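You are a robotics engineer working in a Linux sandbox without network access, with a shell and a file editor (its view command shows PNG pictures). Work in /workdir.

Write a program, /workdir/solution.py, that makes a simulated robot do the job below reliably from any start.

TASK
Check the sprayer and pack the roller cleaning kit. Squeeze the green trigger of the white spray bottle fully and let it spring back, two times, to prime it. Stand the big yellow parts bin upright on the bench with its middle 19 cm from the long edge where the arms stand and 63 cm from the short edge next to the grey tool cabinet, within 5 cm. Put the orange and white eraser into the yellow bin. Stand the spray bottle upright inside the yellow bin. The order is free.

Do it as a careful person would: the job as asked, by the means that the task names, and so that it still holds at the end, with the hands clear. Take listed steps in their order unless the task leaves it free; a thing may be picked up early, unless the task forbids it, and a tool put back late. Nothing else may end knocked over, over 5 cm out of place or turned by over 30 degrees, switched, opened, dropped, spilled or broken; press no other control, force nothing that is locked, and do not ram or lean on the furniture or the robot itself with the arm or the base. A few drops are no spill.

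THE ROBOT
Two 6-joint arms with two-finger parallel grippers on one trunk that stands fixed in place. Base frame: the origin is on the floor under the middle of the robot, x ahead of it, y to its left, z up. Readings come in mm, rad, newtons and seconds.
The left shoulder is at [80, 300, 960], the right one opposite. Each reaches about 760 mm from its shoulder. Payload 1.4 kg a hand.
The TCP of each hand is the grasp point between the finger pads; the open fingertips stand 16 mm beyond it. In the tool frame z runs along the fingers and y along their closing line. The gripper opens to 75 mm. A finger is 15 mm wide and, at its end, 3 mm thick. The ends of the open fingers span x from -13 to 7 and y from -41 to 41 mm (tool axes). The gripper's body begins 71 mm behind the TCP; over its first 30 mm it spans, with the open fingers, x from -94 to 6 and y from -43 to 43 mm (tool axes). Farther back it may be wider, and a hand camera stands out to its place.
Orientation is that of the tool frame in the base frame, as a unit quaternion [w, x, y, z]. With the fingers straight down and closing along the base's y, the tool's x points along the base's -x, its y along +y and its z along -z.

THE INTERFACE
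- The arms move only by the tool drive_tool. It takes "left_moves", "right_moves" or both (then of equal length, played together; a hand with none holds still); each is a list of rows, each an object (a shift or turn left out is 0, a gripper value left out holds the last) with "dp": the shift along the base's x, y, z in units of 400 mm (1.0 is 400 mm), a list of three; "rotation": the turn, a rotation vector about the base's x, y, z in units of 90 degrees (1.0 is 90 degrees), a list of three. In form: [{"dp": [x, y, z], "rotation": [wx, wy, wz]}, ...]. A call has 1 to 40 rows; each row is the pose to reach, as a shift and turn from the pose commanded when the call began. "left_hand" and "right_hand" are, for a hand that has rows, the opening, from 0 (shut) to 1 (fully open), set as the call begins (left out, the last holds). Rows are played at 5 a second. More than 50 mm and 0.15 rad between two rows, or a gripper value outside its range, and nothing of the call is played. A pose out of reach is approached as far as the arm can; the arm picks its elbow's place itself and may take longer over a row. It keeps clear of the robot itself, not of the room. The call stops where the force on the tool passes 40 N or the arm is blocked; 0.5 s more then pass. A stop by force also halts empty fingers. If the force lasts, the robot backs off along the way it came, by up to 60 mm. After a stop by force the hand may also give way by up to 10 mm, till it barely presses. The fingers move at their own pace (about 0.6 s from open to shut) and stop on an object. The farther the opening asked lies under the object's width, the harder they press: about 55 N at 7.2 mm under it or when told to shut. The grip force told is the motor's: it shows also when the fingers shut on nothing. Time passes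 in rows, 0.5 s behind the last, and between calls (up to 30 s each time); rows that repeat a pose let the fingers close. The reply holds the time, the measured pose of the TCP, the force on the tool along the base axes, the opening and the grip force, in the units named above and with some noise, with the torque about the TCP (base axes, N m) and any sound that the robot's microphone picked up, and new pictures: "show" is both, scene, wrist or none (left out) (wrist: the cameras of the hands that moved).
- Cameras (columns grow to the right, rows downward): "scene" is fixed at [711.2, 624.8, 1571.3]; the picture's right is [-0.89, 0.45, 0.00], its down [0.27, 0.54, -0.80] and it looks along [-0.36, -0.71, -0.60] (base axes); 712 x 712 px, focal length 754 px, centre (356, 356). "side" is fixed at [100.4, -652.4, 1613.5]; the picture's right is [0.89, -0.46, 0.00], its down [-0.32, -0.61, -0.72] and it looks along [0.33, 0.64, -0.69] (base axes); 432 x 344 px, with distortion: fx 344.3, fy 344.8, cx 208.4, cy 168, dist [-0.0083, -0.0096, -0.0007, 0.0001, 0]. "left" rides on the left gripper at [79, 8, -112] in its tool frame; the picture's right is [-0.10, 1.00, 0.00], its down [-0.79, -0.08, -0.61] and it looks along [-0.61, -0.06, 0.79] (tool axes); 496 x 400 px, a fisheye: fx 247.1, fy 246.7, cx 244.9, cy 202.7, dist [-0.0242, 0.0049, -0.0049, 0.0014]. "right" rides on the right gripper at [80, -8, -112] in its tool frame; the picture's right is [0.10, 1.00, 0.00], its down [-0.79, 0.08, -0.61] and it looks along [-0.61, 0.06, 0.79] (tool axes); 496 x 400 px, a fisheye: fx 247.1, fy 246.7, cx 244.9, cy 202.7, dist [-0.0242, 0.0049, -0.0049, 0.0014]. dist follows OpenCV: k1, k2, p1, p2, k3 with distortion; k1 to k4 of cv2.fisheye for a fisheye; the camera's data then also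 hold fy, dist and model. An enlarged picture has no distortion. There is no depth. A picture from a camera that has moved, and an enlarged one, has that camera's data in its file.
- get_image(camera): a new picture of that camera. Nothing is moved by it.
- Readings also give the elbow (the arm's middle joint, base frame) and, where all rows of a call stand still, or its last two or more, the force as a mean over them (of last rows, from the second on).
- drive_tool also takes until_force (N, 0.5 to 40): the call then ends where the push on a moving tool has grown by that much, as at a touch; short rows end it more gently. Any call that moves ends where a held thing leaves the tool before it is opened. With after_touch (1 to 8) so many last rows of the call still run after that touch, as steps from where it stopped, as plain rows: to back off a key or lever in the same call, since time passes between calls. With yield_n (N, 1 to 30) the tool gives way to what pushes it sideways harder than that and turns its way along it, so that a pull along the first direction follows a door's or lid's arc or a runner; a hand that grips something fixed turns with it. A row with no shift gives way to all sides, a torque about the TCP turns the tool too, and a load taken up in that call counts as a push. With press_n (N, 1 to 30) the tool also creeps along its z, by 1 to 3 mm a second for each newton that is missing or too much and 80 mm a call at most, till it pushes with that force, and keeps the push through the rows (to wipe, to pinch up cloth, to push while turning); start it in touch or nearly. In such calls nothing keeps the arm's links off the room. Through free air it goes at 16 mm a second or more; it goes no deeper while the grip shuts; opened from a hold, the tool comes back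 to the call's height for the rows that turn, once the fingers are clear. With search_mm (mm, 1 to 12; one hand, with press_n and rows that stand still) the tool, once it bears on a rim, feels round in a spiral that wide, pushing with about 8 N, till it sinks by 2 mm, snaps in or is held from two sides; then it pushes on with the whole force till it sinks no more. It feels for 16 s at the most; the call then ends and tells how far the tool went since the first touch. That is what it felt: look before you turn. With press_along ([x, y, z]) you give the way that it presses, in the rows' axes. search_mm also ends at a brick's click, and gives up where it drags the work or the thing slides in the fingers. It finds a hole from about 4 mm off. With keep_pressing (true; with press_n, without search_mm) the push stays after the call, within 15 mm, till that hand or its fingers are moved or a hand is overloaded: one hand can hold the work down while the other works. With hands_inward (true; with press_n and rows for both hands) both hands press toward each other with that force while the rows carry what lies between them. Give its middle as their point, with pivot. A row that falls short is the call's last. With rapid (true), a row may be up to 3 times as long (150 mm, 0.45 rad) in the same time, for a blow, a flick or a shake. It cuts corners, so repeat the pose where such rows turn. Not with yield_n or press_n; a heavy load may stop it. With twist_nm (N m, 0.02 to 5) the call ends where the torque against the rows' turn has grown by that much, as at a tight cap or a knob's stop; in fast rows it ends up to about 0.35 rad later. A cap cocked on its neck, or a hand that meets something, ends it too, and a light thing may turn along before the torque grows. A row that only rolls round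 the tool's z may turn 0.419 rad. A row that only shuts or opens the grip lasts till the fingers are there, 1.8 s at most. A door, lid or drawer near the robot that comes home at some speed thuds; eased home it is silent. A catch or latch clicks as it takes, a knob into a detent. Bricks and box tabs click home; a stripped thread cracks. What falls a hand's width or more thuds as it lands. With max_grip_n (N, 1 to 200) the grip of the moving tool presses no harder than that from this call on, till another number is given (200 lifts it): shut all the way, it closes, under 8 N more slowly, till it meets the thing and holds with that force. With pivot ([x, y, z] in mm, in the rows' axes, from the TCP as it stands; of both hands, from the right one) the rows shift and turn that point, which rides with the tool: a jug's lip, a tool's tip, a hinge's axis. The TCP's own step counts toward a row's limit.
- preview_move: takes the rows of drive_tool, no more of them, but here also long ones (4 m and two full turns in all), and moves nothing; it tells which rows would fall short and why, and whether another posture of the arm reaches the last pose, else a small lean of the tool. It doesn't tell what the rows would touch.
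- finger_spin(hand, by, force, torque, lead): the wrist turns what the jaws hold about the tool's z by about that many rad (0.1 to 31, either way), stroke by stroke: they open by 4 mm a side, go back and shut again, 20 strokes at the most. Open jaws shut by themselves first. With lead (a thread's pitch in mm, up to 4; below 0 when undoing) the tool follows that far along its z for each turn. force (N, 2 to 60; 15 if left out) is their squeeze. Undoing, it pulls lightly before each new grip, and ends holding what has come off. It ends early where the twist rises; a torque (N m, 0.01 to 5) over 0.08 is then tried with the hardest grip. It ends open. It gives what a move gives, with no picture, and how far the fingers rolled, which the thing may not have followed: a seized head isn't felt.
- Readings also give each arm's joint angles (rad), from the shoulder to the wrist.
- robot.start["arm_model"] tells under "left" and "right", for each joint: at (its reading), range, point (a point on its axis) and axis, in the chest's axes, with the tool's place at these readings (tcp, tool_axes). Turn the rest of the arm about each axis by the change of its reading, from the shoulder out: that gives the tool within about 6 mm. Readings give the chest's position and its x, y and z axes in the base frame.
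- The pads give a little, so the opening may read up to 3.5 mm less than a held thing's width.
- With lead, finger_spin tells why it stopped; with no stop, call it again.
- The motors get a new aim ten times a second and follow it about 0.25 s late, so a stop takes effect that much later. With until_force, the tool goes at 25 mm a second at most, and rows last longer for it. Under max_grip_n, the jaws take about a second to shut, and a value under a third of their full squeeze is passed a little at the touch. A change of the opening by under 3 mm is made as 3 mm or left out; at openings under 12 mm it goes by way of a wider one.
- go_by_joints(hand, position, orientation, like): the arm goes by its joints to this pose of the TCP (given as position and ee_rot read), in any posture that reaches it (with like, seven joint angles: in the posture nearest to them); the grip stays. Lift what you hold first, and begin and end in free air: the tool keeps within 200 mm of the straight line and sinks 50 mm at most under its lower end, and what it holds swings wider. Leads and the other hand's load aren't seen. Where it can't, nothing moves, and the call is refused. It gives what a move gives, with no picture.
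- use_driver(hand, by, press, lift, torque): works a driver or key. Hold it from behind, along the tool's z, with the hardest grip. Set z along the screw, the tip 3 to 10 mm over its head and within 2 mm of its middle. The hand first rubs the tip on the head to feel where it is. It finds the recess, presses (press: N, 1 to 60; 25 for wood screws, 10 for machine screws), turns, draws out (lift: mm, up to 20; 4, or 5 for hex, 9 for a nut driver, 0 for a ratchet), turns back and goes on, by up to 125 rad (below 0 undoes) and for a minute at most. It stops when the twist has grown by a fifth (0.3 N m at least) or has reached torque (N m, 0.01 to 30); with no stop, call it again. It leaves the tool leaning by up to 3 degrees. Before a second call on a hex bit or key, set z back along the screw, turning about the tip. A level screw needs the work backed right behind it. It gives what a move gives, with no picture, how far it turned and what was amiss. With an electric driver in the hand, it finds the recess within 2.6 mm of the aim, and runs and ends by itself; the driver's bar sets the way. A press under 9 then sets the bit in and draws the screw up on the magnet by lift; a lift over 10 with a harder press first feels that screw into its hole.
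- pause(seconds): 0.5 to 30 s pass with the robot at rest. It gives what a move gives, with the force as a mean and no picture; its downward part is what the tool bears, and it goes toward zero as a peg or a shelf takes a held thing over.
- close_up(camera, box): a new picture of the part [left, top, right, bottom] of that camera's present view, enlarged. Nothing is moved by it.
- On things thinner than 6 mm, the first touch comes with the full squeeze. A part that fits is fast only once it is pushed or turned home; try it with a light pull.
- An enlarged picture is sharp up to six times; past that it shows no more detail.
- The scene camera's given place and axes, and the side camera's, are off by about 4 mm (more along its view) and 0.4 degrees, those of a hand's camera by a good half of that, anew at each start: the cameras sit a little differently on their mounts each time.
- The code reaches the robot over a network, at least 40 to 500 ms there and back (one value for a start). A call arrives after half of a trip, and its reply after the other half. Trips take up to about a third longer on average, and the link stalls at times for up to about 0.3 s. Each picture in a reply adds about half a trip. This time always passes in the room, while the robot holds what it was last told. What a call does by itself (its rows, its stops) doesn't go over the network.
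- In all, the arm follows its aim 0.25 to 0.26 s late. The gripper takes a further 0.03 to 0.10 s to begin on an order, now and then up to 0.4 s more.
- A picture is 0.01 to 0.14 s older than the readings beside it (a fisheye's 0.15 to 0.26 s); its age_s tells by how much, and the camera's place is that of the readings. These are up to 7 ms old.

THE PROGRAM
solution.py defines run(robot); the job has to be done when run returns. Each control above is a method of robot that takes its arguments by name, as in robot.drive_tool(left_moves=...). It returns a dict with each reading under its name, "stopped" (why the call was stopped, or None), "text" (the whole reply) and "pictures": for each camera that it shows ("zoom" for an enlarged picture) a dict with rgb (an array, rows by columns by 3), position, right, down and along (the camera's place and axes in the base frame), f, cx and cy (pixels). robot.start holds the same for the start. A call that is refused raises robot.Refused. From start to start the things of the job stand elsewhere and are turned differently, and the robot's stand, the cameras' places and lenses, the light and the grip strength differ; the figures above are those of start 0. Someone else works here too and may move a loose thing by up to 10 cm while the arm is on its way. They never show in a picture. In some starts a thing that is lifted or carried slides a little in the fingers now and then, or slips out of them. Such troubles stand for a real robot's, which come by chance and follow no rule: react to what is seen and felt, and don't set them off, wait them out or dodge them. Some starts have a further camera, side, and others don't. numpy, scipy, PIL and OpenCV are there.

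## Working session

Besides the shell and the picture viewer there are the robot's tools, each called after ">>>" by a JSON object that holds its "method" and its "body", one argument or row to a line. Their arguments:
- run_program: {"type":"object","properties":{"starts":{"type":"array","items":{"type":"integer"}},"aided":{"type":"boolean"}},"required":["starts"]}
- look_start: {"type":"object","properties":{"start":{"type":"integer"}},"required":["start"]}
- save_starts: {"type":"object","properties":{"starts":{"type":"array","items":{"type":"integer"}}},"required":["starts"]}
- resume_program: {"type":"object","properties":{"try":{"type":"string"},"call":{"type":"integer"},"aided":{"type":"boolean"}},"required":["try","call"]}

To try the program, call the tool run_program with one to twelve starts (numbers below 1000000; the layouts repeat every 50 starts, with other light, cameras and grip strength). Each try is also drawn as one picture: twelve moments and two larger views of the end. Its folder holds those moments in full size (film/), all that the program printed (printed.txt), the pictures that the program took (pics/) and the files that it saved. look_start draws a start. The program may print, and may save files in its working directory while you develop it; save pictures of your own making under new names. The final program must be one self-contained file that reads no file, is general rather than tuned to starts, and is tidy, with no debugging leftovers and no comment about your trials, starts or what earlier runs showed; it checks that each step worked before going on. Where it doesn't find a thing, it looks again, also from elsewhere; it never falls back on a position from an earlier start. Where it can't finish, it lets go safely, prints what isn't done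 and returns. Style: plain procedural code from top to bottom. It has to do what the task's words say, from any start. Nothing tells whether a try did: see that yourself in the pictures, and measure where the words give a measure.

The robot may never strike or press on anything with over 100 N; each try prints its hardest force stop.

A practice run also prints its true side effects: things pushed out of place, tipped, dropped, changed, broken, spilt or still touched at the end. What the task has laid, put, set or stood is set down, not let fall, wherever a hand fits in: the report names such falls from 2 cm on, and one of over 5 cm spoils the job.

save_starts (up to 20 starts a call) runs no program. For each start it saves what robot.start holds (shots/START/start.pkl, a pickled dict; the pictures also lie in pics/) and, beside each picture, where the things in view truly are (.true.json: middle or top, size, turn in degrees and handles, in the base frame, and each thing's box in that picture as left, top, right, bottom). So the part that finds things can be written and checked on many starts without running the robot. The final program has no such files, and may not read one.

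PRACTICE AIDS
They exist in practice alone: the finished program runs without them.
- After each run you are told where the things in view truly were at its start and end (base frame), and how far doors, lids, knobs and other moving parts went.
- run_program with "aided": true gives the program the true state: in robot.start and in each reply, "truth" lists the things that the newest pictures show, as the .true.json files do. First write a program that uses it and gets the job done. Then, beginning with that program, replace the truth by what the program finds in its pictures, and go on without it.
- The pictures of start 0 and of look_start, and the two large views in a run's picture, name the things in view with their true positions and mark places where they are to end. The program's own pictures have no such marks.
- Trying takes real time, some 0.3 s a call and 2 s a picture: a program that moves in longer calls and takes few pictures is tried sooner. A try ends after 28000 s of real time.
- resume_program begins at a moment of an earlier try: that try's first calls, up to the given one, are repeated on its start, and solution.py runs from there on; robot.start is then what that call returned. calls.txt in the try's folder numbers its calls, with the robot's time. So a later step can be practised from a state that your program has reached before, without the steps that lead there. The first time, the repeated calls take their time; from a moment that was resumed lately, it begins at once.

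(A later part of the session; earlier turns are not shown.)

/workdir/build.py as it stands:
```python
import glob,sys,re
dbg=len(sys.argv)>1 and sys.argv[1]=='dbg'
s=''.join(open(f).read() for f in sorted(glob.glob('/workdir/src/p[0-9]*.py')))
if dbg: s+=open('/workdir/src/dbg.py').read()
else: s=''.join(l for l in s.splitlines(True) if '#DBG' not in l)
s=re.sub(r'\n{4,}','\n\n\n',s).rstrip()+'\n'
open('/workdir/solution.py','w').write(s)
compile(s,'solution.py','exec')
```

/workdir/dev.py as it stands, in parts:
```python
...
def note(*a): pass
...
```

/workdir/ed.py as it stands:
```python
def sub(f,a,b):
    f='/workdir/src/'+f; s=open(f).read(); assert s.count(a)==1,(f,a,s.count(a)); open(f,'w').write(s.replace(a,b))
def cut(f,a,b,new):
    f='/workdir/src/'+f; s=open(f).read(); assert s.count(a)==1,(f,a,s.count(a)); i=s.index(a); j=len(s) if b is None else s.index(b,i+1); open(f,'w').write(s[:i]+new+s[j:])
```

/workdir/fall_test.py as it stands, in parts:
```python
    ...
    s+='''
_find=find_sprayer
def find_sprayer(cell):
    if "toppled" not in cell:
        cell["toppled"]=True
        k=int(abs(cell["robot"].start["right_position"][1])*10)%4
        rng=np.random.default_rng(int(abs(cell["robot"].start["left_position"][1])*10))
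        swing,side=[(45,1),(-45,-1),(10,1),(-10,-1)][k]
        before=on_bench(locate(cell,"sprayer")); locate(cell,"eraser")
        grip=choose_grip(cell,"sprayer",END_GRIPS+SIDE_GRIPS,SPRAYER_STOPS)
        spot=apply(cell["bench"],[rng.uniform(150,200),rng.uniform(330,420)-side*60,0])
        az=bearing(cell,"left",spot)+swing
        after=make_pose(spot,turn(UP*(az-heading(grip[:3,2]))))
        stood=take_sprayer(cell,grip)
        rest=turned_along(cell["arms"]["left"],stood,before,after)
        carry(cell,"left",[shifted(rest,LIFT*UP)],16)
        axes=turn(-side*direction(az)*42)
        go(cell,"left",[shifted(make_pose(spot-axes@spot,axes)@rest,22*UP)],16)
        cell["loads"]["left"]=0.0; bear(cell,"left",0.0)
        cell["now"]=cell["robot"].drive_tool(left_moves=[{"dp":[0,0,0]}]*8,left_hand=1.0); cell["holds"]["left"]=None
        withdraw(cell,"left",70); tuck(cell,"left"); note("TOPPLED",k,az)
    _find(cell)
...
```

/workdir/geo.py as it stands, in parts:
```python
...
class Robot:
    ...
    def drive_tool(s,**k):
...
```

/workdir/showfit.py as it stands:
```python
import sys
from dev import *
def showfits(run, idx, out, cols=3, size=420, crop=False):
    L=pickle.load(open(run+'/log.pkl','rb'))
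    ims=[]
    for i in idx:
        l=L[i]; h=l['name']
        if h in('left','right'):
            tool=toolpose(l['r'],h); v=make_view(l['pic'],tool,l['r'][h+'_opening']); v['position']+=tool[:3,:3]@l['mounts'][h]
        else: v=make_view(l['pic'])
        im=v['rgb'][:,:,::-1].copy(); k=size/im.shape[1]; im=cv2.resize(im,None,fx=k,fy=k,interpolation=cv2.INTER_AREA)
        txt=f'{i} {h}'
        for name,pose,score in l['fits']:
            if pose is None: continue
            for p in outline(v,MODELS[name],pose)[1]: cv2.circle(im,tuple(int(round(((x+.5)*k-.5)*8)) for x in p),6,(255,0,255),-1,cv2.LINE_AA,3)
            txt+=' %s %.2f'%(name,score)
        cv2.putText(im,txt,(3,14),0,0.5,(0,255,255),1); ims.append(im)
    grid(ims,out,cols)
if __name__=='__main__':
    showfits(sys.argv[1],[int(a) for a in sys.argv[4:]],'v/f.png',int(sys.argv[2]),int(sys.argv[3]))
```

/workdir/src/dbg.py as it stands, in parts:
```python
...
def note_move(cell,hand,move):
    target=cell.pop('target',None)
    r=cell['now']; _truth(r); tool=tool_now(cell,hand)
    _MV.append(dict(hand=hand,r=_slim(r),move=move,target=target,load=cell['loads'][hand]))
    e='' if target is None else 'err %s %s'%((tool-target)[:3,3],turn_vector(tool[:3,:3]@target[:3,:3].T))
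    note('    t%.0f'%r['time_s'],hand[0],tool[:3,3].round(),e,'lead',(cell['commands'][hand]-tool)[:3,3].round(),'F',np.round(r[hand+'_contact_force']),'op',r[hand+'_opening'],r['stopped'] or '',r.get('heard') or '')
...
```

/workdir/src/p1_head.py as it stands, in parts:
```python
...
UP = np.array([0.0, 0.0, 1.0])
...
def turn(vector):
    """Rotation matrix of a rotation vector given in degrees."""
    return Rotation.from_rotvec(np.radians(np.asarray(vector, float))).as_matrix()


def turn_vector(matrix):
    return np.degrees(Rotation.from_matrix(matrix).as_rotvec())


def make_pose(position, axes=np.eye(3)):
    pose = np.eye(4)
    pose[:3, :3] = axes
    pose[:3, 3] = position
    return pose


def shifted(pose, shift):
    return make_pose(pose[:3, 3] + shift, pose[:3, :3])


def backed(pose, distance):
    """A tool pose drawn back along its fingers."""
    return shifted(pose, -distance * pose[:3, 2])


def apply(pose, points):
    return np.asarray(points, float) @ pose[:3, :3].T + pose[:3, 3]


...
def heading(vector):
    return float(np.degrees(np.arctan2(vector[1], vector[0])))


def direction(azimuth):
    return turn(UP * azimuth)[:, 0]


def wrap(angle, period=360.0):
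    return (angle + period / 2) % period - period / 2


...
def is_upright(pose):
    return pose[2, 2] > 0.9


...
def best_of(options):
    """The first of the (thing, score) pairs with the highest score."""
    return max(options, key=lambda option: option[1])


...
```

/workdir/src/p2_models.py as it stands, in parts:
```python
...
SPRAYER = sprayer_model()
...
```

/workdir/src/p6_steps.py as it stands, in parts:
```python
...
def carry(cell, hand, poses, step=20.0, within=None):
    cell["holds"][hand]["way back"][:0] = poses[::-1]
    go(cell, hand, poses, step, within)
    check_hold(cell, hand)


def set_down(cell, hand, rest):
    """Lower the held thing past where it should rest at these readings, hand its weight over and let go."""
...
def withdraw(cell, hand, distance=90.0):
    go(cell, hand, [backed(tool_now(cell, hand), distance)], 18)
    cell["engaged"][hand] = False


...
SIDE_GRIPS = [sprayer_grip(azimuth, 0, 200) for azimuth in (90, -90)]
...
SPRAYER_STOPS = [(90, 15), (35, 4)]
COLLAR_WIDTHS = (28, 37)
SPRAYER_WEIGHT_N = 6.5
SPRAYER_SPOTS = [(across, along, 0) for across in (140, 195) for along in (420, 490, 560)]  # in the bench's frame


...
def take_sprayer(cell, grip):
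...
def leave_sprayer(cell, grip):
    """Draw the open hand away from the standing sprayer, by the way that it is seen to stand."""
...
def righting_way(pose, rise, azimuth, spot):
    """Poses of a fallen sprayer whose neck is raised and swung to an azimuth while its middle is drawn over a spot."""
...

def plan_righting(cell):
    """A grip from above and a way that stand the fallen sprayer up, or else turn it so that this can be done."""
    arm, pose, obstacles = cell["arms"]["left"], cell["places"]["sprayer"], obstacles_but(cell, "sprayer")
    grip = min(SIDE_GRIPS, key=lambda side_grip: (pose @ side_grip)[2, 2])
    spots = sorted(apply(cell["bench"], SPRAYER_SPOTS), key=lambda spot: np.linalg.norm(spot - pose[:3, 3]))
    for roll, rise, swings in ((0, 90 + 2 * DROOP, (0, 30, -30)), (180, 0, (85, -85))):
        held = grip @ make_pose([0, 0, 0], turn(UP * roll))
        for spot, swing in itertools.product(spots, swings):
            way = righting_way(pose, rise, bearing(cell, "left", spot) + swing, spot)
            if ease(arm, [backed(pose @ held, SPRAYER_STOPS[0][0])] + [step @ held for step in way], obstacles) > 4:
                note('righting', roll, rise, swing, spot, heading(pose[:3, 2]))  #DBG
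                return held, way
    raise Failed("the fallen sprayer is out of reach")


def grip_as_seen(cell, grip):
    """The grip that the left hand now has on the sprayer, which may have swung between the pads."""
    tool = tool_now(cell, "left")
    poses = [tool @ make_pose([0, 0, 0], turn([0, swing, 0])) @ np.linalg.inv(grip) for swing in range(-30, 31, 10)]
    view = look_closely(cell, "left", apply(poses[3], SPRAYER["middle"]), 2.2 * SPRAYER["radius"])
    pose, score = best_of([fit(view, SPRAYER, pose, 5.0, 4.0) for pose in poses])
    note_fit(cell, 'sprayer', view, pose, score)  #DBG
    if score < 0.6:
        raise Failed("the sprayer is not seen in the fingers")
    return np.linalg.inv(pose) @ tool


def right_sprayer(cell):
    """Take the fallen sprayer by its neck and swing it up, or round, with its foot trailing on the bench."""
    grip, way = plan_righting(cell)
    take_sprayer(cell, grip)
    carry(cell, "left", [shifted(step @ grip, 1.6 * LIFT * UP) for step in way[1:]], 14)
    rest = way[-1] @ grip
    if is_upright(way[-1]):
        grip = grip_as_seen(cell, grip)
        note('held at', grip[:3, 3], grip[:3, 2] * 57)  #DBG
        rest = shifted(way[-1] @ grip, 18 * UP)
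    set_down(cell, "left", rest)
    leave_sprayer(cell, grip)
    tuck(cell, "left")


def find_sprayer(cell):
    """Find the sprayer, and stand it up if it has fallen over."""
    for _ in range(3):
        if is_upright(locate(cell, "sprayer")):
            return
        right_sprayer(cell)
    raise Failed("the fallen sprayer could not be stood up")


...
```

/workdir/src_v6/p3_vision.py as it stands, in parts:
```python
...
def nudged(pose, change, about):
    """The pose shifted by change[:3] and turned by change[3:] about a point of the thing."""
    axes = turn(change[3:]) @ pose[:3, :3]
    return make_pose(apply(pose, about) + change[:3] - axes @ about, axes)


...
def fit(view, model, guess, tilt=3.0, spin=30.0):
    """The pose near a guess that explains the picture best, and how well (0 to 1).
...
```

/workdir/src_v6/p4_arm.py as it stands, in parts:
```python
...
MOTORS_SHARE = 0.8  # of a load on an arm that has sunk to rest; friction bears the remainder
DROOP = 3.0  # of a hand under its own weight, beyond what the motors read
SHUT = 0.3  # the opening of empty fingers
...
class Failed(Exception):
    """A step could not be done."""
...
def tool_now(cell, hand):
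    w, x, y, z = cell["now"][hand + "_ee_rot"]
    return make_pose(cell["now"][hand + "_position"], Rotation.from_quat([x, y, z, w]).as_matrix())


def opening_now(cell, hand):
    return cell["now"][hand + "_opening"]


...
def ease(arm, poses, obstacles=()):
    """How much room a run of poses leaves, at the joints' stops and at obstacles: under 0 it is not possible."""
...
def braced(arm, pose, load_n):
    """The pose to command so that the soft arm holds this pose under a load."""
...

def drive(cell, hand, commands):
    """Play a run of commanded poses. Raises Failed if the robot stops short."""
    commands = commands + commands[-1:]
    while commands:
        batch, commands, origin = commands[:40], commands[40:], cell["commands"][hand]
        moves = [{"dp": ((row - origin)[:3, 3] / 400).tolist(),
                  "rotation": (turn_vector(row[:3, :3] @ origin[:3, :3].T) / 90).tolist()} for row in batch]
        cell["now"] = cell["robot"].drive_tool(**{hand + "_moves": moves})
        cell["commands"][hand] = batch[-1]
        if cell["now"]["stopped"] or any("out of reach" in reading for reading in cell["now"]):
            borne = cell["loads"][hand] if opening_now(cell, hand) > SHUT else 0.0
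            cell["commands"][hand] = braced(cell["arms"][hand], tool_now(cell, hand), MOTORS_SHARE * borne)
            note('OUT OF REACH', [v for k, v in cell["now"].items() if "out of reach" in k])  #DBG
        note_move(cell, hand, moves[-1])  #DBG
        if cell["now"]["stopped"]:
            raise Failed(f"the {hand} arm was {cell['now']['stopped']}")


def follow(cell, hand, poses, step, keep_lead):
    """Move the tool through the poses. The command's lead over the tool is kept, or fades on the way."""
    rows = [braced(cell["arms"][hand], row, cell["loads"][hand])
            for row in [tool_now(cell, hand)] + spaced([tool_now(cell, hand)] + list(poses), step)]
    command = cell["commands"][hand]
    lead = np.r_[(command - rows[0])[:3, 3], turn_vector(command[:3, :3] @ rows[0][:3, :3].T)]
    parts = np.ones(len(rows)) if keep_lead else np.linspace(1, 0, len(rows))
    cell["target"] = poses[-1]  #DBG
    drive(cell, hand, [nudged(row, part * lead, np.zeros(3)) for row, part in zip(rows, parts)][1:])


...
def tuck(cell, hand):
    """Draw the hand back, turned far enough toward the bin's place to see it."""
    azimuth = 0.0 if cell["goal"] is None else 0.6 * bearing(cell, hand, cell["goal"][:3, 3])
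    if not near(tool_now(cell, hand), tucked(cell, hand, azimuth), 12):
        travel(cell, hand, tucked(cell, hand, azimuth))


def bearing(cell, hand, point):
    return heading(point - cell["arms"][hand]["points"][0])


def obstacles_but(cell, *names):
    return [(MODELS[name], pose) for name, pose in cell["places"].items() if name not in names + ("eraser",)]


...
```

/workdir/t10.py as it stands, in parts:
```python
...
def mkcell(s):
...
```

```bash
cd /workdir && python3 - <<'E'
from ed import *
cut('p4_arm.py','def drive(','def follow(','''def drive(cell, hand, commands):
    """Play a run of commanded poses, as far as the arm reaches. Raises Failed if the robot is stopped."""
    commands = commands + commands[-1:]
    while commands:
        batch, commands, origin = commands[:40], commands[40:], cell["commands"][hand]
        moves = [{"dp": ((row - origin)[:3, 3] / 400).tolist(),
                  "rotation": (turn_vector(row[:3, :3] @ origin[:3, :3].T) / 90).tolist()} for row in batch]
        cell["now"] = cell["robot"].drive_tool(**{hand + "_moves": moves})
        cell["commands"][hand] = batch[-1]
        if cell["now"]["stopped"] or any("out of reach" in reading for reading in cell["now"]):
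            borne = cell["loads"][hand] if opening_now(cell, hand) > SHUT else 0.0
            cell["commands"][hand] = braced(cell["arms"][hand], tool_now(cell, hand), MOTORS_SHARE * borne)
            commands = []
            note('OUT OF REACH', [v for k, v in cell["now"].items() if "out of reach" in k])  #DBG
        note_move(cell, hand, moves[-1])  #DBG
        if cell["now"]["stopped"]:
            raise Failed(f"the {hand} arm was {cell['now']['stopped']}")


''')
cut('p6_steps.py','def plan_righting(','def grip_as_seen(','''def leaned(cell, tool, angle):
    """A pose of the left hand, turned so that its fingers point so much farther out from the shoulder."""
    return make_pose(tool[:3, 3], turn(angle * direction(bearing(cell, "left", tool[:3, 3]) - 90)) @ tool[:3, :3])


def plan_righting(cell):
    """A grip from above, the hand's way and the end pose that stand the fallen sprayer up, or first turn it round."""
    arm, pose, obstacles = cell["arms"]["left"], cell["places"]["sprayer"], obstacles_but(cell, "sprayer")
    above = min(SIDE_GRIPS, key=lambda grip: (pose @ grip)[2, 2])
    spots = sorted(apply(cell["bench"], SPRAYER_SPOTS), key=lambda spot: np.linalg.norm(spot - pose[:3, 3]))
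    for roll, rise, swings in ((0, 90 + 2 * DROOP, (0, 30, -30)), (180, 0, (85, -85))):
        grip = above @ make_pose([0, 0, 0], turn(UP * roll))
        for angle, spot, swing in itertools.product((10, 20, 30), spots, swings):
            way = righting_way(pose, rise, bearing(cell, "left", spot) + swing, spot)
            first, *tools = (leaned(cell, step @ grip, angle * (1 - step[2, 2] ** 2)) for step in way)
            tools = [shifted(tool, RIGHTING_LIFT * UP) for tool in tools]
            if ease(arm, [backed(first, SPRAYER_STOPS[0][0]), first] + tools, obstacles) > 7:
                note('righting', roll, rise, angle, swing, spot, heading(pose[:3, 2]))  #DBG
                return np.linalg.inv(pose) @ first, tools, way[-1]
    raise Failed("the fallen sprayer is out of reach")


''')
cut('p6_steps.py','def right_sprayer(','def find_sprayer(','''def right_sprayer(cell):
    """Take the fallen sprayer by its neck and swing it up, or round, with its foot trailing on the bench."""
    grip, way, after = plan_righting(cell)
    take_sprayer(cell, grip)
    carry(cell, "left", way, 14, 15)
    if is_upright(after):
        grip = grip_as_seen(cell, grip)
        note('held at', grip[:3, 3], grip[:3, 2] * 57)  #DBG
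        after = nudged(after, np.r_[18 * UP, wrap(heading(way[-1][:3, 2]) - heading((after @ grip)[:3, 2])) * UP], UP)
        set_down(cell, "left", after @ grip)
        leave_sprayer(cell, grip)
    else:
        set_down(cell, "left", shifted(way[-1], -RIGHTING_LIFT * UP))
        withdraw(cell, "left")
    tuck(cell, "left")


''')
sub('p6_steps.py','''SPRAYER_WEIGHT_N = 6.5
''','''SPRAYER_WEIGHT_N = 6.5
RIGHTING_LIFT = 60.0
''')
sub('p6_steps.py','''for swing in range(-30, 31, 10)]''','''for swing in range(-40, 41, 10)]''')
sub('p6_steps.py','''apply(poses[3], SPRAYER["middle"]), 2.2 * SPRAYER["radius"])
    pose, score = best_of([fit(view, SPRAYER, pose, 5.0, 4.0) for pose in poses])''','''apply(poses[4], SPRAYER["middle"]), 2.2 * SPRAYER["radius"])
    pose, score = best_of([fit(view, SPRAYER, pose, 5.0, 10.0) for pose in poses])''')
E
cat > t53.py <<'E'
from t10 import *
import dev,collections
for s in (1,25):
  cell=mkcell(s); cell['places']={'bin':cell['goal']}; r=np.random.default_rng(0); res=collections.Counter(); t=time.time(); rows=collections.defaultdict(str)
  for k in range(48):
    f=r.uniform(0,1); foot=(1-f)*apply(cell['bench'],[195,450,0])+f*apply(cell['goal'],[215,-75,0]); az=(k%8)*45
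    cell['places']['sprayer']=make_pose(foot*[1,1,0]+35*direction(az),turn(UP*az))@make_pose([0,0,887],turn([0,90,0])@turn(UP*r.choice([90,-90])))
    out=''
    for _ in range(3):
        try: g,tools,after=plan_righting(cell)
        except Failed: out+='X'; break
        if is_upright(after): out+='U'; break
        out+='t'; cell['places']['sprayer']=after
    rows[az]+=out+' '
  print(s,dict(rows),'%.1fs'%((time.time()-t)/48))
E
OMP_NUM_THREADS=1 python3 t53.py
```

```text
1 {0: 'X X X X X X ', 45: 'X U U U U X ', 90: 'X U U U U U ', 135: 'tU U U U U U ', 180: 'tU tU tU tU tU tU ', 225: 'U tU tU U U U ', 270: 'X U X X X U ', 315: 'X X X X X X '} 0.4s
25 {0: 'X U X X X X ', 45: 'X U U U U X ', 90: 'X U U U U U ', 135: 'U U U U U U ', 180: 'tU tU tU tU tU tU ', 225: 'U tU tU U U U ', 270: 'X X X X X X ', 315: 'X X X X X X '} 0.3s
```

```bash
cd /workdir && sed -i 's/^_find=find_sprayer/TRIES=4\n_find=find_sprayer/' fall_test.py && python3 fall_test.py topple
```

```text
(no output)
```

>>> {"method": "run_program", "body": {
  "starts": [1,14,15,18],
  "aided": true
}}

```text
start 1: the program ran to its end; ended at 448 s after 271 calls; force stops 0; side effects: none; picture: runs/027_start1/film.png
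truly, at the start (base frame, mm): cleaner spray trigger middle [674.0, 269.0, 1085.0], turned to -0.0 degrees (shut 0.0, open 20.0); parts bin middle [530.0, -270.0, 922.0], turned -90.0 degrees; workbench front strip top [510.0, 150.0, 860.0], turned -90.0 degrees; eraser middle [505.0, 219.0, 866.0], turned 156.0 degrees; cleaner spray middle [638.0, 279.0, 995.0], turned 163.0 degrees; light test card middle [685.0, 480.0, 860.0], its own corners [[658.0, 523.0, 860.0], [664.0, 433.0, 860.0], [712.0, 437.0, 860.0], [706.0, 527.0, 860.0]], 100% lying open; small hex key middle [691.0, -231.0, 861.0], turned -75.0 degrees; yellow disc left tip middle [680.0, -434.0, 861.0], turned to -0.0 degrees (shut 0.0, open 50.0); yellow disc left wing middle [676.0, -459.0, 861.0], turned to -0.0 degrees (shut 0.0, open 50.0); blue disc right wing middle [695.0, -201.0, 861.0], turned to -0.0 degrees (shut 0.0, open 50.0); medium test card middle [685.0, 590.0, 860.0], its own corners [[666.0, 637.0, 860.0], [656.0, 548.0, 860.0], [704.0, 543.0, 860.0], [714.0, 632.0, 860.0]], 100% lying open; blue scoring disc middle [701.0, -168.0, 861.0], turned -50.0 degrees; yellow disc right tip middle [705.0, -425.0, 861.0], turned to -0.0 degrees (shut 0.0, open 50.0); blue disc right tip middle [719.0, -210.0, 861.0], turned to -0.0 degrees (shut 0.0, open 50.0); yellow scoring disc middle [707.0, -470.0, 861.0], turned 110.0 degrees; tommy bar middle [745.0, -320.0, 863.0], turned 8.0 degrees
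truly, at the end (base frame, mm): cleaner spray trigger middle [501.0, 551.0, 888.0], turned to -0.0 degrees (shut 0.0, open 20.0); parts bin middle [530.0, -270.0, 922.0], turned -90.0 degrees; workbench front strip top [510.0, 150.0, 860.0], turned -90.0 degrees; eraser middle [505.0, 219.0, 866.0], turned 156.0 degrees; cleaner spray middle [543.0, 463.0, 888.0], turned 3.0 degrees
truly, parts that move: cleaner spray trigger turns from 0 (shut) to 20 (open) degrees: -0 at the start, -0 to -0 on the way, -0 at the end; yellow disc left tip turns from 0 (shut) to 50 (open) degrees: -0 at the start, -0 to -0 on the way, -0 at the end; yellow disc left wing turns from 0 (shut) to 50 (open) degrees: -0 at the start, -0 to -0 on the way, -0 at the end; blue disc right wing turns from 0 (shut) to 50 (open) degrees: -0 at the start, -0 to -0 on the way, -0 at the end; yellow disc right tip turns from 0 (shut) to 50 (open) degrees: -0 at the start, -0 to -0 on the way, -0 at the end; blue disc right tip turns from 0 (shut) to 50 (open) degrees: -0 at the start, -0 to -0 on the way, -0 at the end; yellow disc right wing turns from 0 (shut) to 50 (open) degrees: -0 at the start, -0 to -0 on the way, -0 at the end; blue disc left tip turns from 0 (shut) to 50 (open) degrees: -0 at the start, -0 to -0 on the way, -0 at the end
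Trouble: the fingers did not close on the sprayer.
Trouble: the fingers did not close on the sprayer.
Trouble: the fingers did not close on the sprayer.
Trouble: the fingers did not close on the sprayer.
Not done: prime the sprayer, stand the bin at its place, put the eraser into the bin, stand the sprayer in the bin

start 14: the program ran to its end; ended at 486 s after 269 calls; force stops 0; side effects: none; picture: runs/027_start14/film.png
truly, at the start (base frame, mm): cleaner spray trigger middle [593.0, 95.0, 1085.0], turned to -0.0 degrees (shut 0.0, open 20.0); parts bin middle [530.0, -270.0, 922.0], turned -90.0 degrees; workbench front strip top [510.0, 150.0, 860.0], turned -90.0 degrees; eraser middle [404.0, 253.0, 866.0], turned -56.0 degrees; cleaner spray middle [624.0, 115.0, 995.0], turned 32.0 degrees; small hex key middle [691.0, -231.0, 861.0], turned -75.0 degrees; yellow disc left tip middle [680.0, -434.0, 861.0], turned to -0.0 degrees (shut 0.0, open 50.0); blue disc right wing middle [695.0, -201.0, 861.0], turned to -0.0 degrees (shut 0.0, open 50.0); yellow disc left wing middle [676.0, -459.0, 861.0], turned to -0.0 degrees (shut 0.0, open 50.0); light test card middle [685.0, 480.0, 860.0], its own corners [[658.0, 523.0, 860.0], [664.0, 433.0, 860.0], [712.0, 437.0, 860.0], [706.0, 527.0, 860.0]], 100% lying open; blue scoring disc middle [701.0, -168.0, 861.0], turned -50.0 degrees; yellow disc right tip middle [705.0, -425.0, 861.0], turned to -0.0 degrees (shut 0.0, open 50.0); blue disc right tip middle [719.0, -210.0, 861.0], turned to -0.0 degrees (shut 0.0, open 50.0); yellow scoring disc middle [707.0, -470.0, 861.0], turned 110.0 degrees; tommy bar middle [745.0, -320.0, 863.0], turned 8.0 degrees; yellow disc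 right wing middle [724.0, -441.0, 861.0], turned to -0.0 degrees (shut 0.0, open 50.0)
truly, at the end (base frame, mm): cleaner spray trigger middle [587.0, -67.0, 1089.0], turned to -0.0 degrees (shut 0.0, open 20.0); parts bin middle [568.0, -69.0, 922.0], turned -126.0 degrees; workbench front strip top [510.0, 150.0, 860.0], turned -90.0 degrees; eraser middle [518.0, -34.0, 870.0], turned -36.0 degrees; cleaner spray middle [616.0, -90.0, 999.0], turned -38.0 degrees
truly, parts that move: cleaner spray trigger turns from 0 (shut) to 20 (open) degrees: -0 at the start, -0 to 20 on the way, -0 at the end; yellow disc left tip turns from 0 (shut) to 50 (open) degrees: -0 at the start, -0 to -0 on the way, -0 at the end; blue disc right wing turns from 0 (shut) to 50 (open) degrees: -0 at the start, -0 to -0 on the way, -0 at the end; yellow disc left wing turns from 0 (shut) to 50 (open) degrees: -0 at the start, -0 to -0 on the way, -0 at the end; yellow disc right tip turns from 0 (shut) to 50 (open) degrees: -0 at the start, -0 to -0 on the way, -0 at the end; blue disc right tip turns from 0 (shut) to 50 (open) degrees: -0 at the start, -0 to -0 on the way, -0 at the end; yellow disc right wing turns from 0 (shut) to 50 (open) degrees: -0 at the start, -0 to -0 on the way, -0 at the end; blue disc left tip turns from 0 (shut) to 50 (open) degrees: -0 at the start, -0 to -0 on the way, -0 at the end
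Trouble: the right arm was stopped in row 7 (right hand): the held thing left the tool; the commanded pose is now the measured one.
Trouble: the left arm was stopped in row 7 (left hand): the held thing left the tool; the commanded pose is now the measured one.
Done: the sprayer is primed and stands, with the eraser, in the bin at its place.

start 15: the program ran to its end; ended at 437 s after 239 calls; force stops 0; side effects: spray is still touched; picture: runs/027_start15/film.png
truly, at the start (base frame, mm): cleaner spray trigger middle [464.0, 260.0, 1085.0], turned to -0.0 degrees (shut 0.0, open 20.0); parts bin middle [480.0, -270.0, 922.0], turned -90.0 degrees; workbench front strip top [460.0, 150.0, 860.0], turned -90.0 degrees; eraser middle [382.0, 110.0, 866.0], turned 128.0 degrees; cleaner spray middle [459.0, 223.0, 995.0], turned -98.0 degrees; yellow disc left wing middle [626.0, -459.0, 861.0], turned to -0.0 degrees (shut 0.0, open 50.0); yellow disc left tip middle [630.0, -434.0, 861.0], turned to -0.0 degrees (shut 0.0, open 50.0); yellow disc right tip middle [655.0, -425.0, 861.0], turned to -0.0 degrees (shut 0.0, open 50.0); yellow scoring disc middle [657.0, -470.0, 861.0], turned 110.0 degrees; yellow disc right wing middle [674.0, -441.0, 861.0], turned to -0.0 degrees (shut 0.0, open 50.0); small hex key middle [641.0, -231.0, 861.0], turned -75.0 degrees; tommy bar middle [695.0, -320.0, 863.0], turned 8.0 degrees; blue disc right wing middle [645.0, -201.0, 861.0], turned to -0.0 degrees (shut 0.0, open 50.0); blue disc right tip middle [669.0, -210.0, 861.0], turned to -0.0 degrees (shut 0.0, open 50.0); blue scoring disc middle [651.0, -168.0, 861.0], turned -50.0 degrees; light test card middle [635.0, 480.0, 860.0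], its own corners [[608.0, 523.0, 860.0], [614.0, 433.0, 860.0], [662.0, 437.0, 860.0], [656.0, 527.0, 860.0]], 100% lying open
truly, at the end (base frame, mm): cleaner spray trigger middle [214.0, 341.0, 858.0], turned to -0.0 degrees (shut 0.0, open 20.0); parts bin middle [480.0, -270.0, 922.0], turned -90.0 degrees; workbench front strip top [460.0, 150.0, 860.0], turned -90.0 degrees; eraser middle [382.0, 110.0, 866.0], turned 128.0 degrees; cleaner spray middle [291.0, 285.0, 879.0], turned -103.0 degrees; small hex key middle [641.0, -231.0, 861.0], turned -75.0 degrees; blue disc right wing middle [645.0, -201.0, 861.0], turned to -0.0 degrees (shut 0.0, open 50.0); blue scoring disc middle [651.0, -168.0, 861.0], turned -50.0 degrees; blue disc right tip middle [669.0, -210.0, 861.0], turned to -0.0 degrees (shut 0.0, open 50.0)
truly, parts that move: cleaner spray trigger turns from 0 (shut) to 20 (open) degrees: -0 at the start, -0 to -0 on the way, -0 at the end; yellow disc left wing turns from 0 (shut) to 50 (open) degrees: -0 at the start, -0 to -0 on the way, -0 at the end; yellow disc left tip turns from 0 (shut) to 50 (open) degrees: -0 at the start, -0 to -0 on the way, -0 at the end; yellow disc right tip turns from 0 (shut) to 50 (open) degrees: -0 at the start, -0 to -0 on the way, -0 at the end; yellow disc right wing turns from 0 (shut) to 50 (open) degrees: -0 at the start, -0 to -0 on the way, -0 at the end; blue disc right wing turns from 0 (shut) to 50 (open) degrees: -0 at the start, -0 to -0 on the way, -0 at the end; blue disc right tip turns from 0 (shut) to 50 (open) degrees: -0 at the start, -0 to -0 on the way, -0 at the end; blue disc left tip turns from 0 (shut) to 50 (open) degrees: -0 at the start, -0 to -0 on the way, -0 at the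 end
Trouble: the sprayer is not where it was seen.
Trouble: the sprayer is not where it was seen.
Trouble: the sprayer is not where it was seen.
Trouble: the sprayer is not where it was seen.
Not done: prime the sprayer, stand the bin at its place, put the eraser into the bin, stand the sprayer in the bin

start 18: the program ran to its end; ended at 325 s after 207 calls; force stops 0; side effects: spray on the floor; picture: runs/027_start18/film.png
truly, at the start (base frame, mm): cleaner spray trigger middle [619.0, 274.0, 1085.0], turned to -0.0 degrees (shut 0.0, open 20.0); parts bin middle [574.0, -292.0, 922.0], turned -3.0 degrees; workbench front strip top [510.0, 200.0, 860.0], turned -90.0 degrees; eraser middle [404.0, 122.0, 866.0], turned -4.0 degrees; cleaner spray middle [595.0, 301.0, 995.0], turned 132.0 degrees; yellow disc left tip middle [680.0, -384.0, 861.0], turned to -0.0 degrees (shut 0.0, open 50.0); yellow disc left wing middle [676.0, -409.0, 861.0], turned to -0.0 degrees (shut 0.0, open 50.0); small hex key middle [691.0, -181.0, 861.0], turned -75.0 degrees; yellow disc right tip middle [705.0, -375.0, 861.0], turned to -0.0 degrees (shut 0.0, open 50.0); blue disc right wing middle [695.0, -151.0, 861.0], turned to -0.0 degrees (shut 0.0, open 50.0); yellow scoring disc middle [707.0, -420.0, 861.0], turned 110.0 degrees; yellow disc right wing middle [724.0, -391.0, 861.0], turned to -0.0 degrees (shut 0.0, open 50.0); tommy bar middle [745.0, -270.0, 863.0], turned 8.0 degrees; blue disc right tip middle [719.0, -160.0, 861.0], turned to -0.0 degrees (shut 0.0, open 50.0); blue scoring disc middle [701.0, -118.0, 861.0], turned -50.0 degrees; light test card middle [685.0, 530.0, 860.0], its own corners [[658.0, 573.0, 860.0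], [664.0, 483.0, 860.0], [712.0, 487.0, 860.0], [706.0, 577.0, 860.0]], 100% lying open
truly, at the end (base frame, mm): parts bin middle [574.0, -292.0, 922.0], turned -3.0 degrees; workbench front strip top [510.0, 200.0, 860.0], turned -90.0 degrees; eraser middle [404.0, 122.0, 866.0], turned -4.0 degrees; cleaner spray middle [-315.0, 672.0, 53.0], turned -123.0 degrees
truly, parts that move: cleaner spray trigger turns from 0 (shut) to 20 (open) degrees: -0 at the start, -0 to -0 on the way, -0 at the end; yellow disc left tip turns from 0 (shut) to 50 (open) degrees: -0 at the start, -0 to -0 on the way, -0 at the end; yellow disc left wing turns from 0 (shut) to 50 (open) degrees: -0 at the start, -0 to -0 on the way, -0 at the end; yellow disc right tip turns from 0 (shut) to 50 (open) degrees: -0 at the start, -0 to -0 on the way, -0 at the end; blue disc right wing turns from 0 (shut) to 50 (open) degrees: -0 at the start, -0 to -0 on the way, -0 at the end; yellow disc right wing turns from 0 (shut) to 50 (open) degrees: -0 at the start, -0 to -0 on the way, -0 at the end; blue disc right tip turns from 0 (shut) to 50 (open) degrees: -0 at the start, -0 to -0 on the way, -0 at the end; blue disc left tip turns from 0 (shut) to 50 (open) degrees: -0 at the start, -0 to -0 on the way, -0 at the end
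Trouble: the sprayer was not found.
Trouble: the sprayer was not found.
Trouble: the sprayer was not found.
Trouble: the sprayer was not found.
Not done: prime the sprayer, stand the bin at its place, put the eraser into the bin, stand the sprayer in the bin
```

```bash
cd /workdir && n=$(ls runs | tail -1 | cut -d_ -f1); for d in runs/${n}_*; do echo == $d; awk '/TOPPLED/{f=1} f{print} /park at|trigger/{if(f)exit}' $d/dbg.txt | grep -E "TOPPLED|righting|held at|REST|TROUBLE|OUT OF|(scene|side) sprayer.* s 0.[7-9]" | sed 's/  */ /g' | cut -c1-130 | head -14; done
```

```text
== runs/027_start1
TOPPLED 1 -27.362665139796064
 #24 scene sprayer [565.6 427.8 886.9] y-48 lean [-42.5 -38.4] s 0.89 T [463, 327] y132.0 t91 z855.0
righting 180 0 10 85 [530. 418.8 860. ] -137.8934788913129
 #31 REST [5.3 7.5 4.2] T [527, 460] y8.0 t91 z844.0
 #37 scene sprayer [577.3 343. 887.1] y-164 lean [-15.6 55.1] s 0.83 T [530, 459] y15.0 t91 z855.0
 #39 side sprayer [577.2 319. 887.1] y-165 lean [-15. 55.3] s 0.84 T [530, 459] y15.0 t91 z855.0
righting 0 96.0 20 -30 [530. 418.8 860. ] 108.26477263307444
TROUBLE the fingers did not close on the sprayer
 #59 scene sprayer [571.6 342.7 887.1] y-167 lean [-12.6 55.9] s 0.83 T [532, 461] y12.0 t91 z855.0
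 #61 side sprayer [571. 318.3 887.1] y-168 lean [-11.7 56.1] s 0.79 T [532, 461] y12.0 t91 z855.0
righting 0 96.0 30 0 [585. 418.4 860. ] 105.36207779856873
TROUBLE the fingers did not close on the sprayer
 #80 scene sprayer [565.1 341.8 887.1] y-172 lean [-7.8 56.8] s 0.81 T [537, 462] y8.0 t91 z855.0
 #82 side sprayer [565.5 317.7 887.1] y-173 lean [-7.2 56.8] s 0.80 T [537, 462] y8.0 t91 z855.0
== runs/027_start14
TOPPLED 1 -28.45143213211948
 #24 scene sprayer [494.6 466.9 887.1] y-25 lean [-24.3 -51.9] s 0.88 T [451, 339] y155.0 t90 z857.0
righting 0 96.0 10 30 [512.1 421.4 860. ] -115.10541141369362
held at [ -0.9 8.1 199. ] [ 5.8 -56.1 -8.1]
 #32 REST [ 0.4 2.1 14.9] T [525, 421] y-47.0 t3 z859.0
 #35 scene sprayer [517.2 441.4 860. ] y133 lean [0. 0.] s 0.88 T [531, 421] y-48.0 t0 z860.0
== runs/027_start15
TOPPLED 2 17.583869714765555
righting 0 96.0 10 0 [470.1 420.2 860. ] -15.914781555956074
TROUBLE the sprayer is not where it was seen
righting 0 96.0 10 0 [470.1 420.2 860. ] -16.86312115624443
TROUBLE the sprayer is not where it was seen
righting 0 96.0 10 0 [470.1 420.2 860. ] -17.624138820759843
TROUBLE the sprayer is not where it was seen
righting 0 96.0 10 0 [470.1 420.2 860. ] -18.091180387263986
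TROUBLE the sprayer is not where it was seen
== runs/027_start18
TOPPLED 0 45.01337054420019
TROUBLE the sprayer was not found
TROUBLE the sprayer was not found
TROUBLE the sprayer was not found
TROUBLE the sprayer was not found
```

```bash
cd /workdir && awk '/righting 0 96/{f=1} f{print} /TROUBLE/{if(f)exit}' runs/027_start1/dbg.txt | sed 's/  */ /g' | cut -c1-150 | head -30; i=$(awk '/righting 0 96/{f=1} f&&/SEAT/{print substr($1,2); exit}' runs/027_start1/dbg.txt); python3 showfit.py runs/027_start1 3 400 $((i-2)) $((i-1)) $i
```

```text
righting 0 96.0 20 -30 [530. 418.8 860. ] 108.26477263307444
 t185 l [474. 517. 979.] err [-1.4 -2.1 1.6] [ 0.4 0.2 -0.6] lead [ 1. 2. -2.] F [-4. -3. -2.] op 52.5 
 t187 l [474. 517. 979.] lead [ 1. 2. -2.] F [-4. -3. -2.] op 52.5 
 #48 left sprayer [574.3 337.7 882.4] y-162 lean [-17.3 54.6] s 0.91 T [530, 459] y15.0 t91 z855.0
 home_in 15 off [ 5.5 -16.2 -12.9] [ 1.3 1.7 -0.6]
 t189 l [485. 516. 999.] err [-1.9 1.5 2.3] [0.6 0. 0. ] lead [ 2. -1. -2.] F [-5. -3. -2.] op 52.5 
 #49 left sprayer [572.5 334. 881.9] y-163 lean [-16.9 54.7] s 0.91 T [530, 459] y15.0 t91 z855.0
 home_in 15 off [4.8 0.9 2.4] [0.2 0.6 0.3]
 home_in 4 off [ 4.3 2.3 57.4] [0.2 0.6 0.3]
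 t192 l [502. 523. 952.] err [-1.4 2.9 7.9] [ 0.6 -0.1 0.3] lead [ 1. -3. -8.] F [-2. 1. 1.] op 52.5 
 t192 l [502. 519. 943.] err [-1.3 -0.4 -1.3] [-0.2 0.1 -0.2] lead [ 3. -2. -7.] F [-0. 1. 1.] op 52.5 
 #50 left sprayer [574.3 334.3 882.3] y-163 lean [-16.7 54.8] s 0.88 T [530, 459] y15.0 t91 z855.0
 home_in 4 off [ 0.1 -4.1 -0.3] [ 0.4 -0.1 -0. ]
 t194 l [505. 518. 942.] err [-0.5 -1.8 -2.6] [-0.2 0.1 0. ] lead [ 3. -1. -4.] F [1. 0. 0.] op 52.5 
 #51 left sprayer [573.8 334.3 882.8] y-163 lean [-16.7 54.8] s 0.90 T [530, 459] y15.0 t91 z855.0
 home_in 4 off [-1.8 -1.6 -2.6] [0.4 0. 0. ]
 t196 l [515. 526. 920.] err [-0.5 0.6 8.1] [ 0.2 -0.2 0.1] lead [ 1. -1. -8.] F [-1. 0. 2.] op 52.5 
 t198 l [515. 526. 911.] err [-0.4 0.8 -1.1] [ 0.2 -0. 0.1] lead [ 1. -1. -7.] F [0. 0. 2.] op 52.5 
 #52 SEAT s 0.91 [-1.5 3.2 -1.2] [-0.9 -0.7 -1.4] grip [-0. -1.] T [530, 459] y15.0 t91 z855.0
 t200 l [515. 526. 909.] lead [ 1. -1. -5.] F [-2. -2. 0.] op 0.0 
 t202 l [517. 526. 910.] lead [-1. -1. -6.] F [ 0. -1. 1.] op 51.9 
TROUBLE the fingers did not close on the sprayerTraceback (most recent call last):
  File "/workdir/showfit.py", line 20, in <module>
    showfits(sys.argv[1],[int(a) for a in sys.argv[4:]],'v/f.png',int(sys.argv[2]),int(sys.argv[3]))
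    ~~~~~~~~^^^^^^^^^^^^^^^^^^^^^^^^^^^^^^^^^^^^^^^^^^^^^^^^^^^^^^^^^^^^^^^^^^^^^^^^^^^^^^^^^^^^^^^^
  File "/workdir/showfit.py", line 9, in showfits
    tool=toolpose(l['r'],h); v=make_view(l['pic'],tool,l['r'][h+'_opening']); v['position']+=tool[:3,:3]@l['mounts'][h]
                               ~~~~~~~~~^^^^^^^^^^^^^^^^^^^^^^^^^^^^^^^^^^^^
  File "/workdir/src/p3_vision.py", line 24, in make_view
    rgb = view["smooth"] = cv2.GaussianBlur(picture["rgb"] * gains, (0, 0), 0.8) + 6
                                            ~~~~~~~~~~~~~~~^~~~~~~
ValueError: operands could not be broadcast together with shapes (496,496,3) (4,4) 
```

View /workdir/v/f.png

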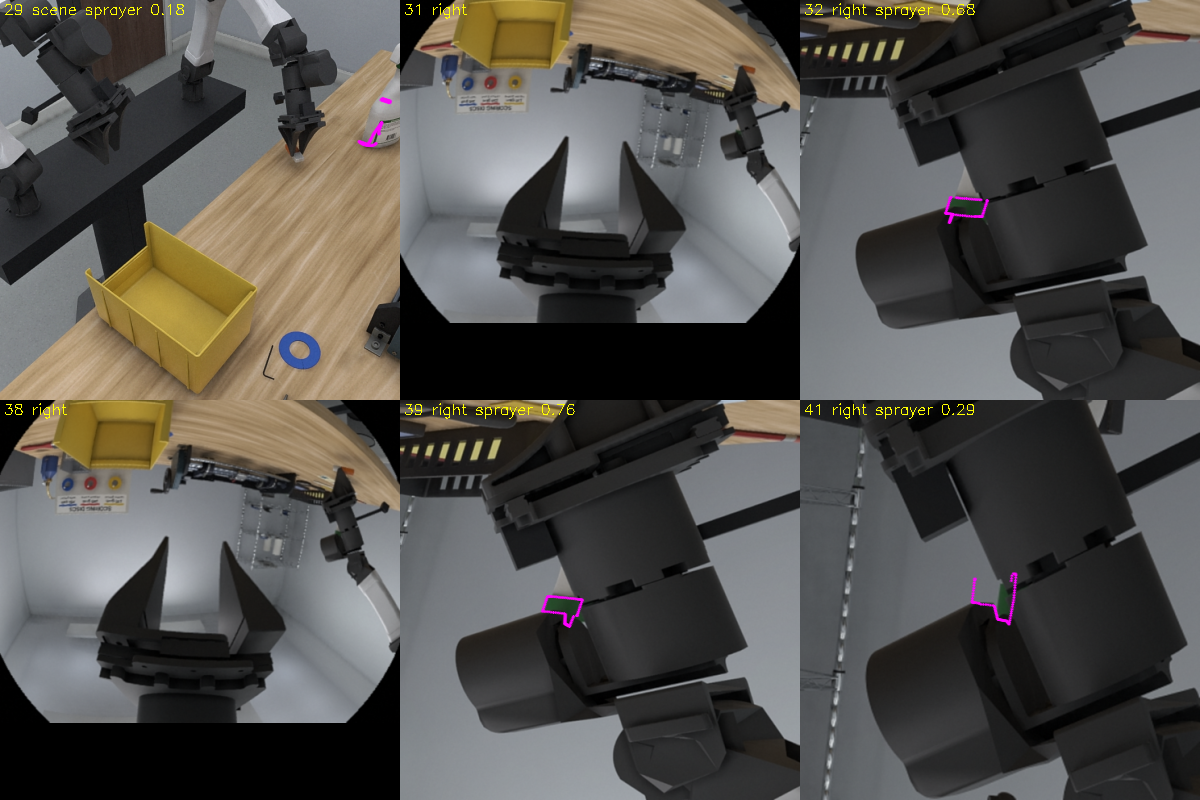

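```bash
cd /workdir && python3 - <<'E'
from ed import *
sub('p6_steps.py','return np.linalg.inv(pose) @ first, tools, way[-1]','return np.linalg.inv(way[0]) @ first, tools, way[-1]')
s=open('showfit.py').read(); print(s)
E
sed -i 's/swing,side=\[(45,1),(-45,-1),(10,1),(-10,-1)\]\[k\]/swing,side=[(-20,1),(-45,-1),(-35,1),(-25,-1)][k]/; s/rng.uniform(150,200)/rng.uniform(170,200)/' fall_test.py; python3 fall_test.py topple
```

```text
import sys
from dev import *
def showfits(run, idx, out, cols=3, size=420, crop=False):
    L=pickle.load(open(run+'/log.pkl','rb'))
    ims=[]
    for i in idx:
        l=L[i]; h=l['name']
        if h in('left','right'):
            tool=toolpose(l['r'],h); v=make_view(l['pic'],tool,l['r'][h+'_opening']); v['position']+=tool[:3,:3]@l['mounts'][h]
        else: v=make_view(l['pic'])
        im=v['rgb'][:,:,::-1].copy(); k=size/im.shape[1]; im=cv2.resize(im,None,fx=k,fy=k,interpolation=cv2.INTER_AREA)
        txt=f'{i} {h}'
        for name,pose,score in l['fits']:
            if pose is None: continue
            for p in outline(v,MODELS[name],pose)[1]: cv2.circle(im,tuple(int(round(((x+.5)*k-.5)*8)) for x in p),6,(255,0,255),-1,cv2.LINE_AA,3)
            txt+=' %s %.2f'%(name,score)
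        cv2.putText(im,txt,(3,14),0,0.5,(0,255,255),1); ims.append(im)
    grid(ims,out,cols)
if __name__=='__main__':
    showfits(sys.argv[1],[int(a) for a in sys.argv[4:]],'v/f.png',int(sys.argv[2]),int(sys.argv[3]))
```

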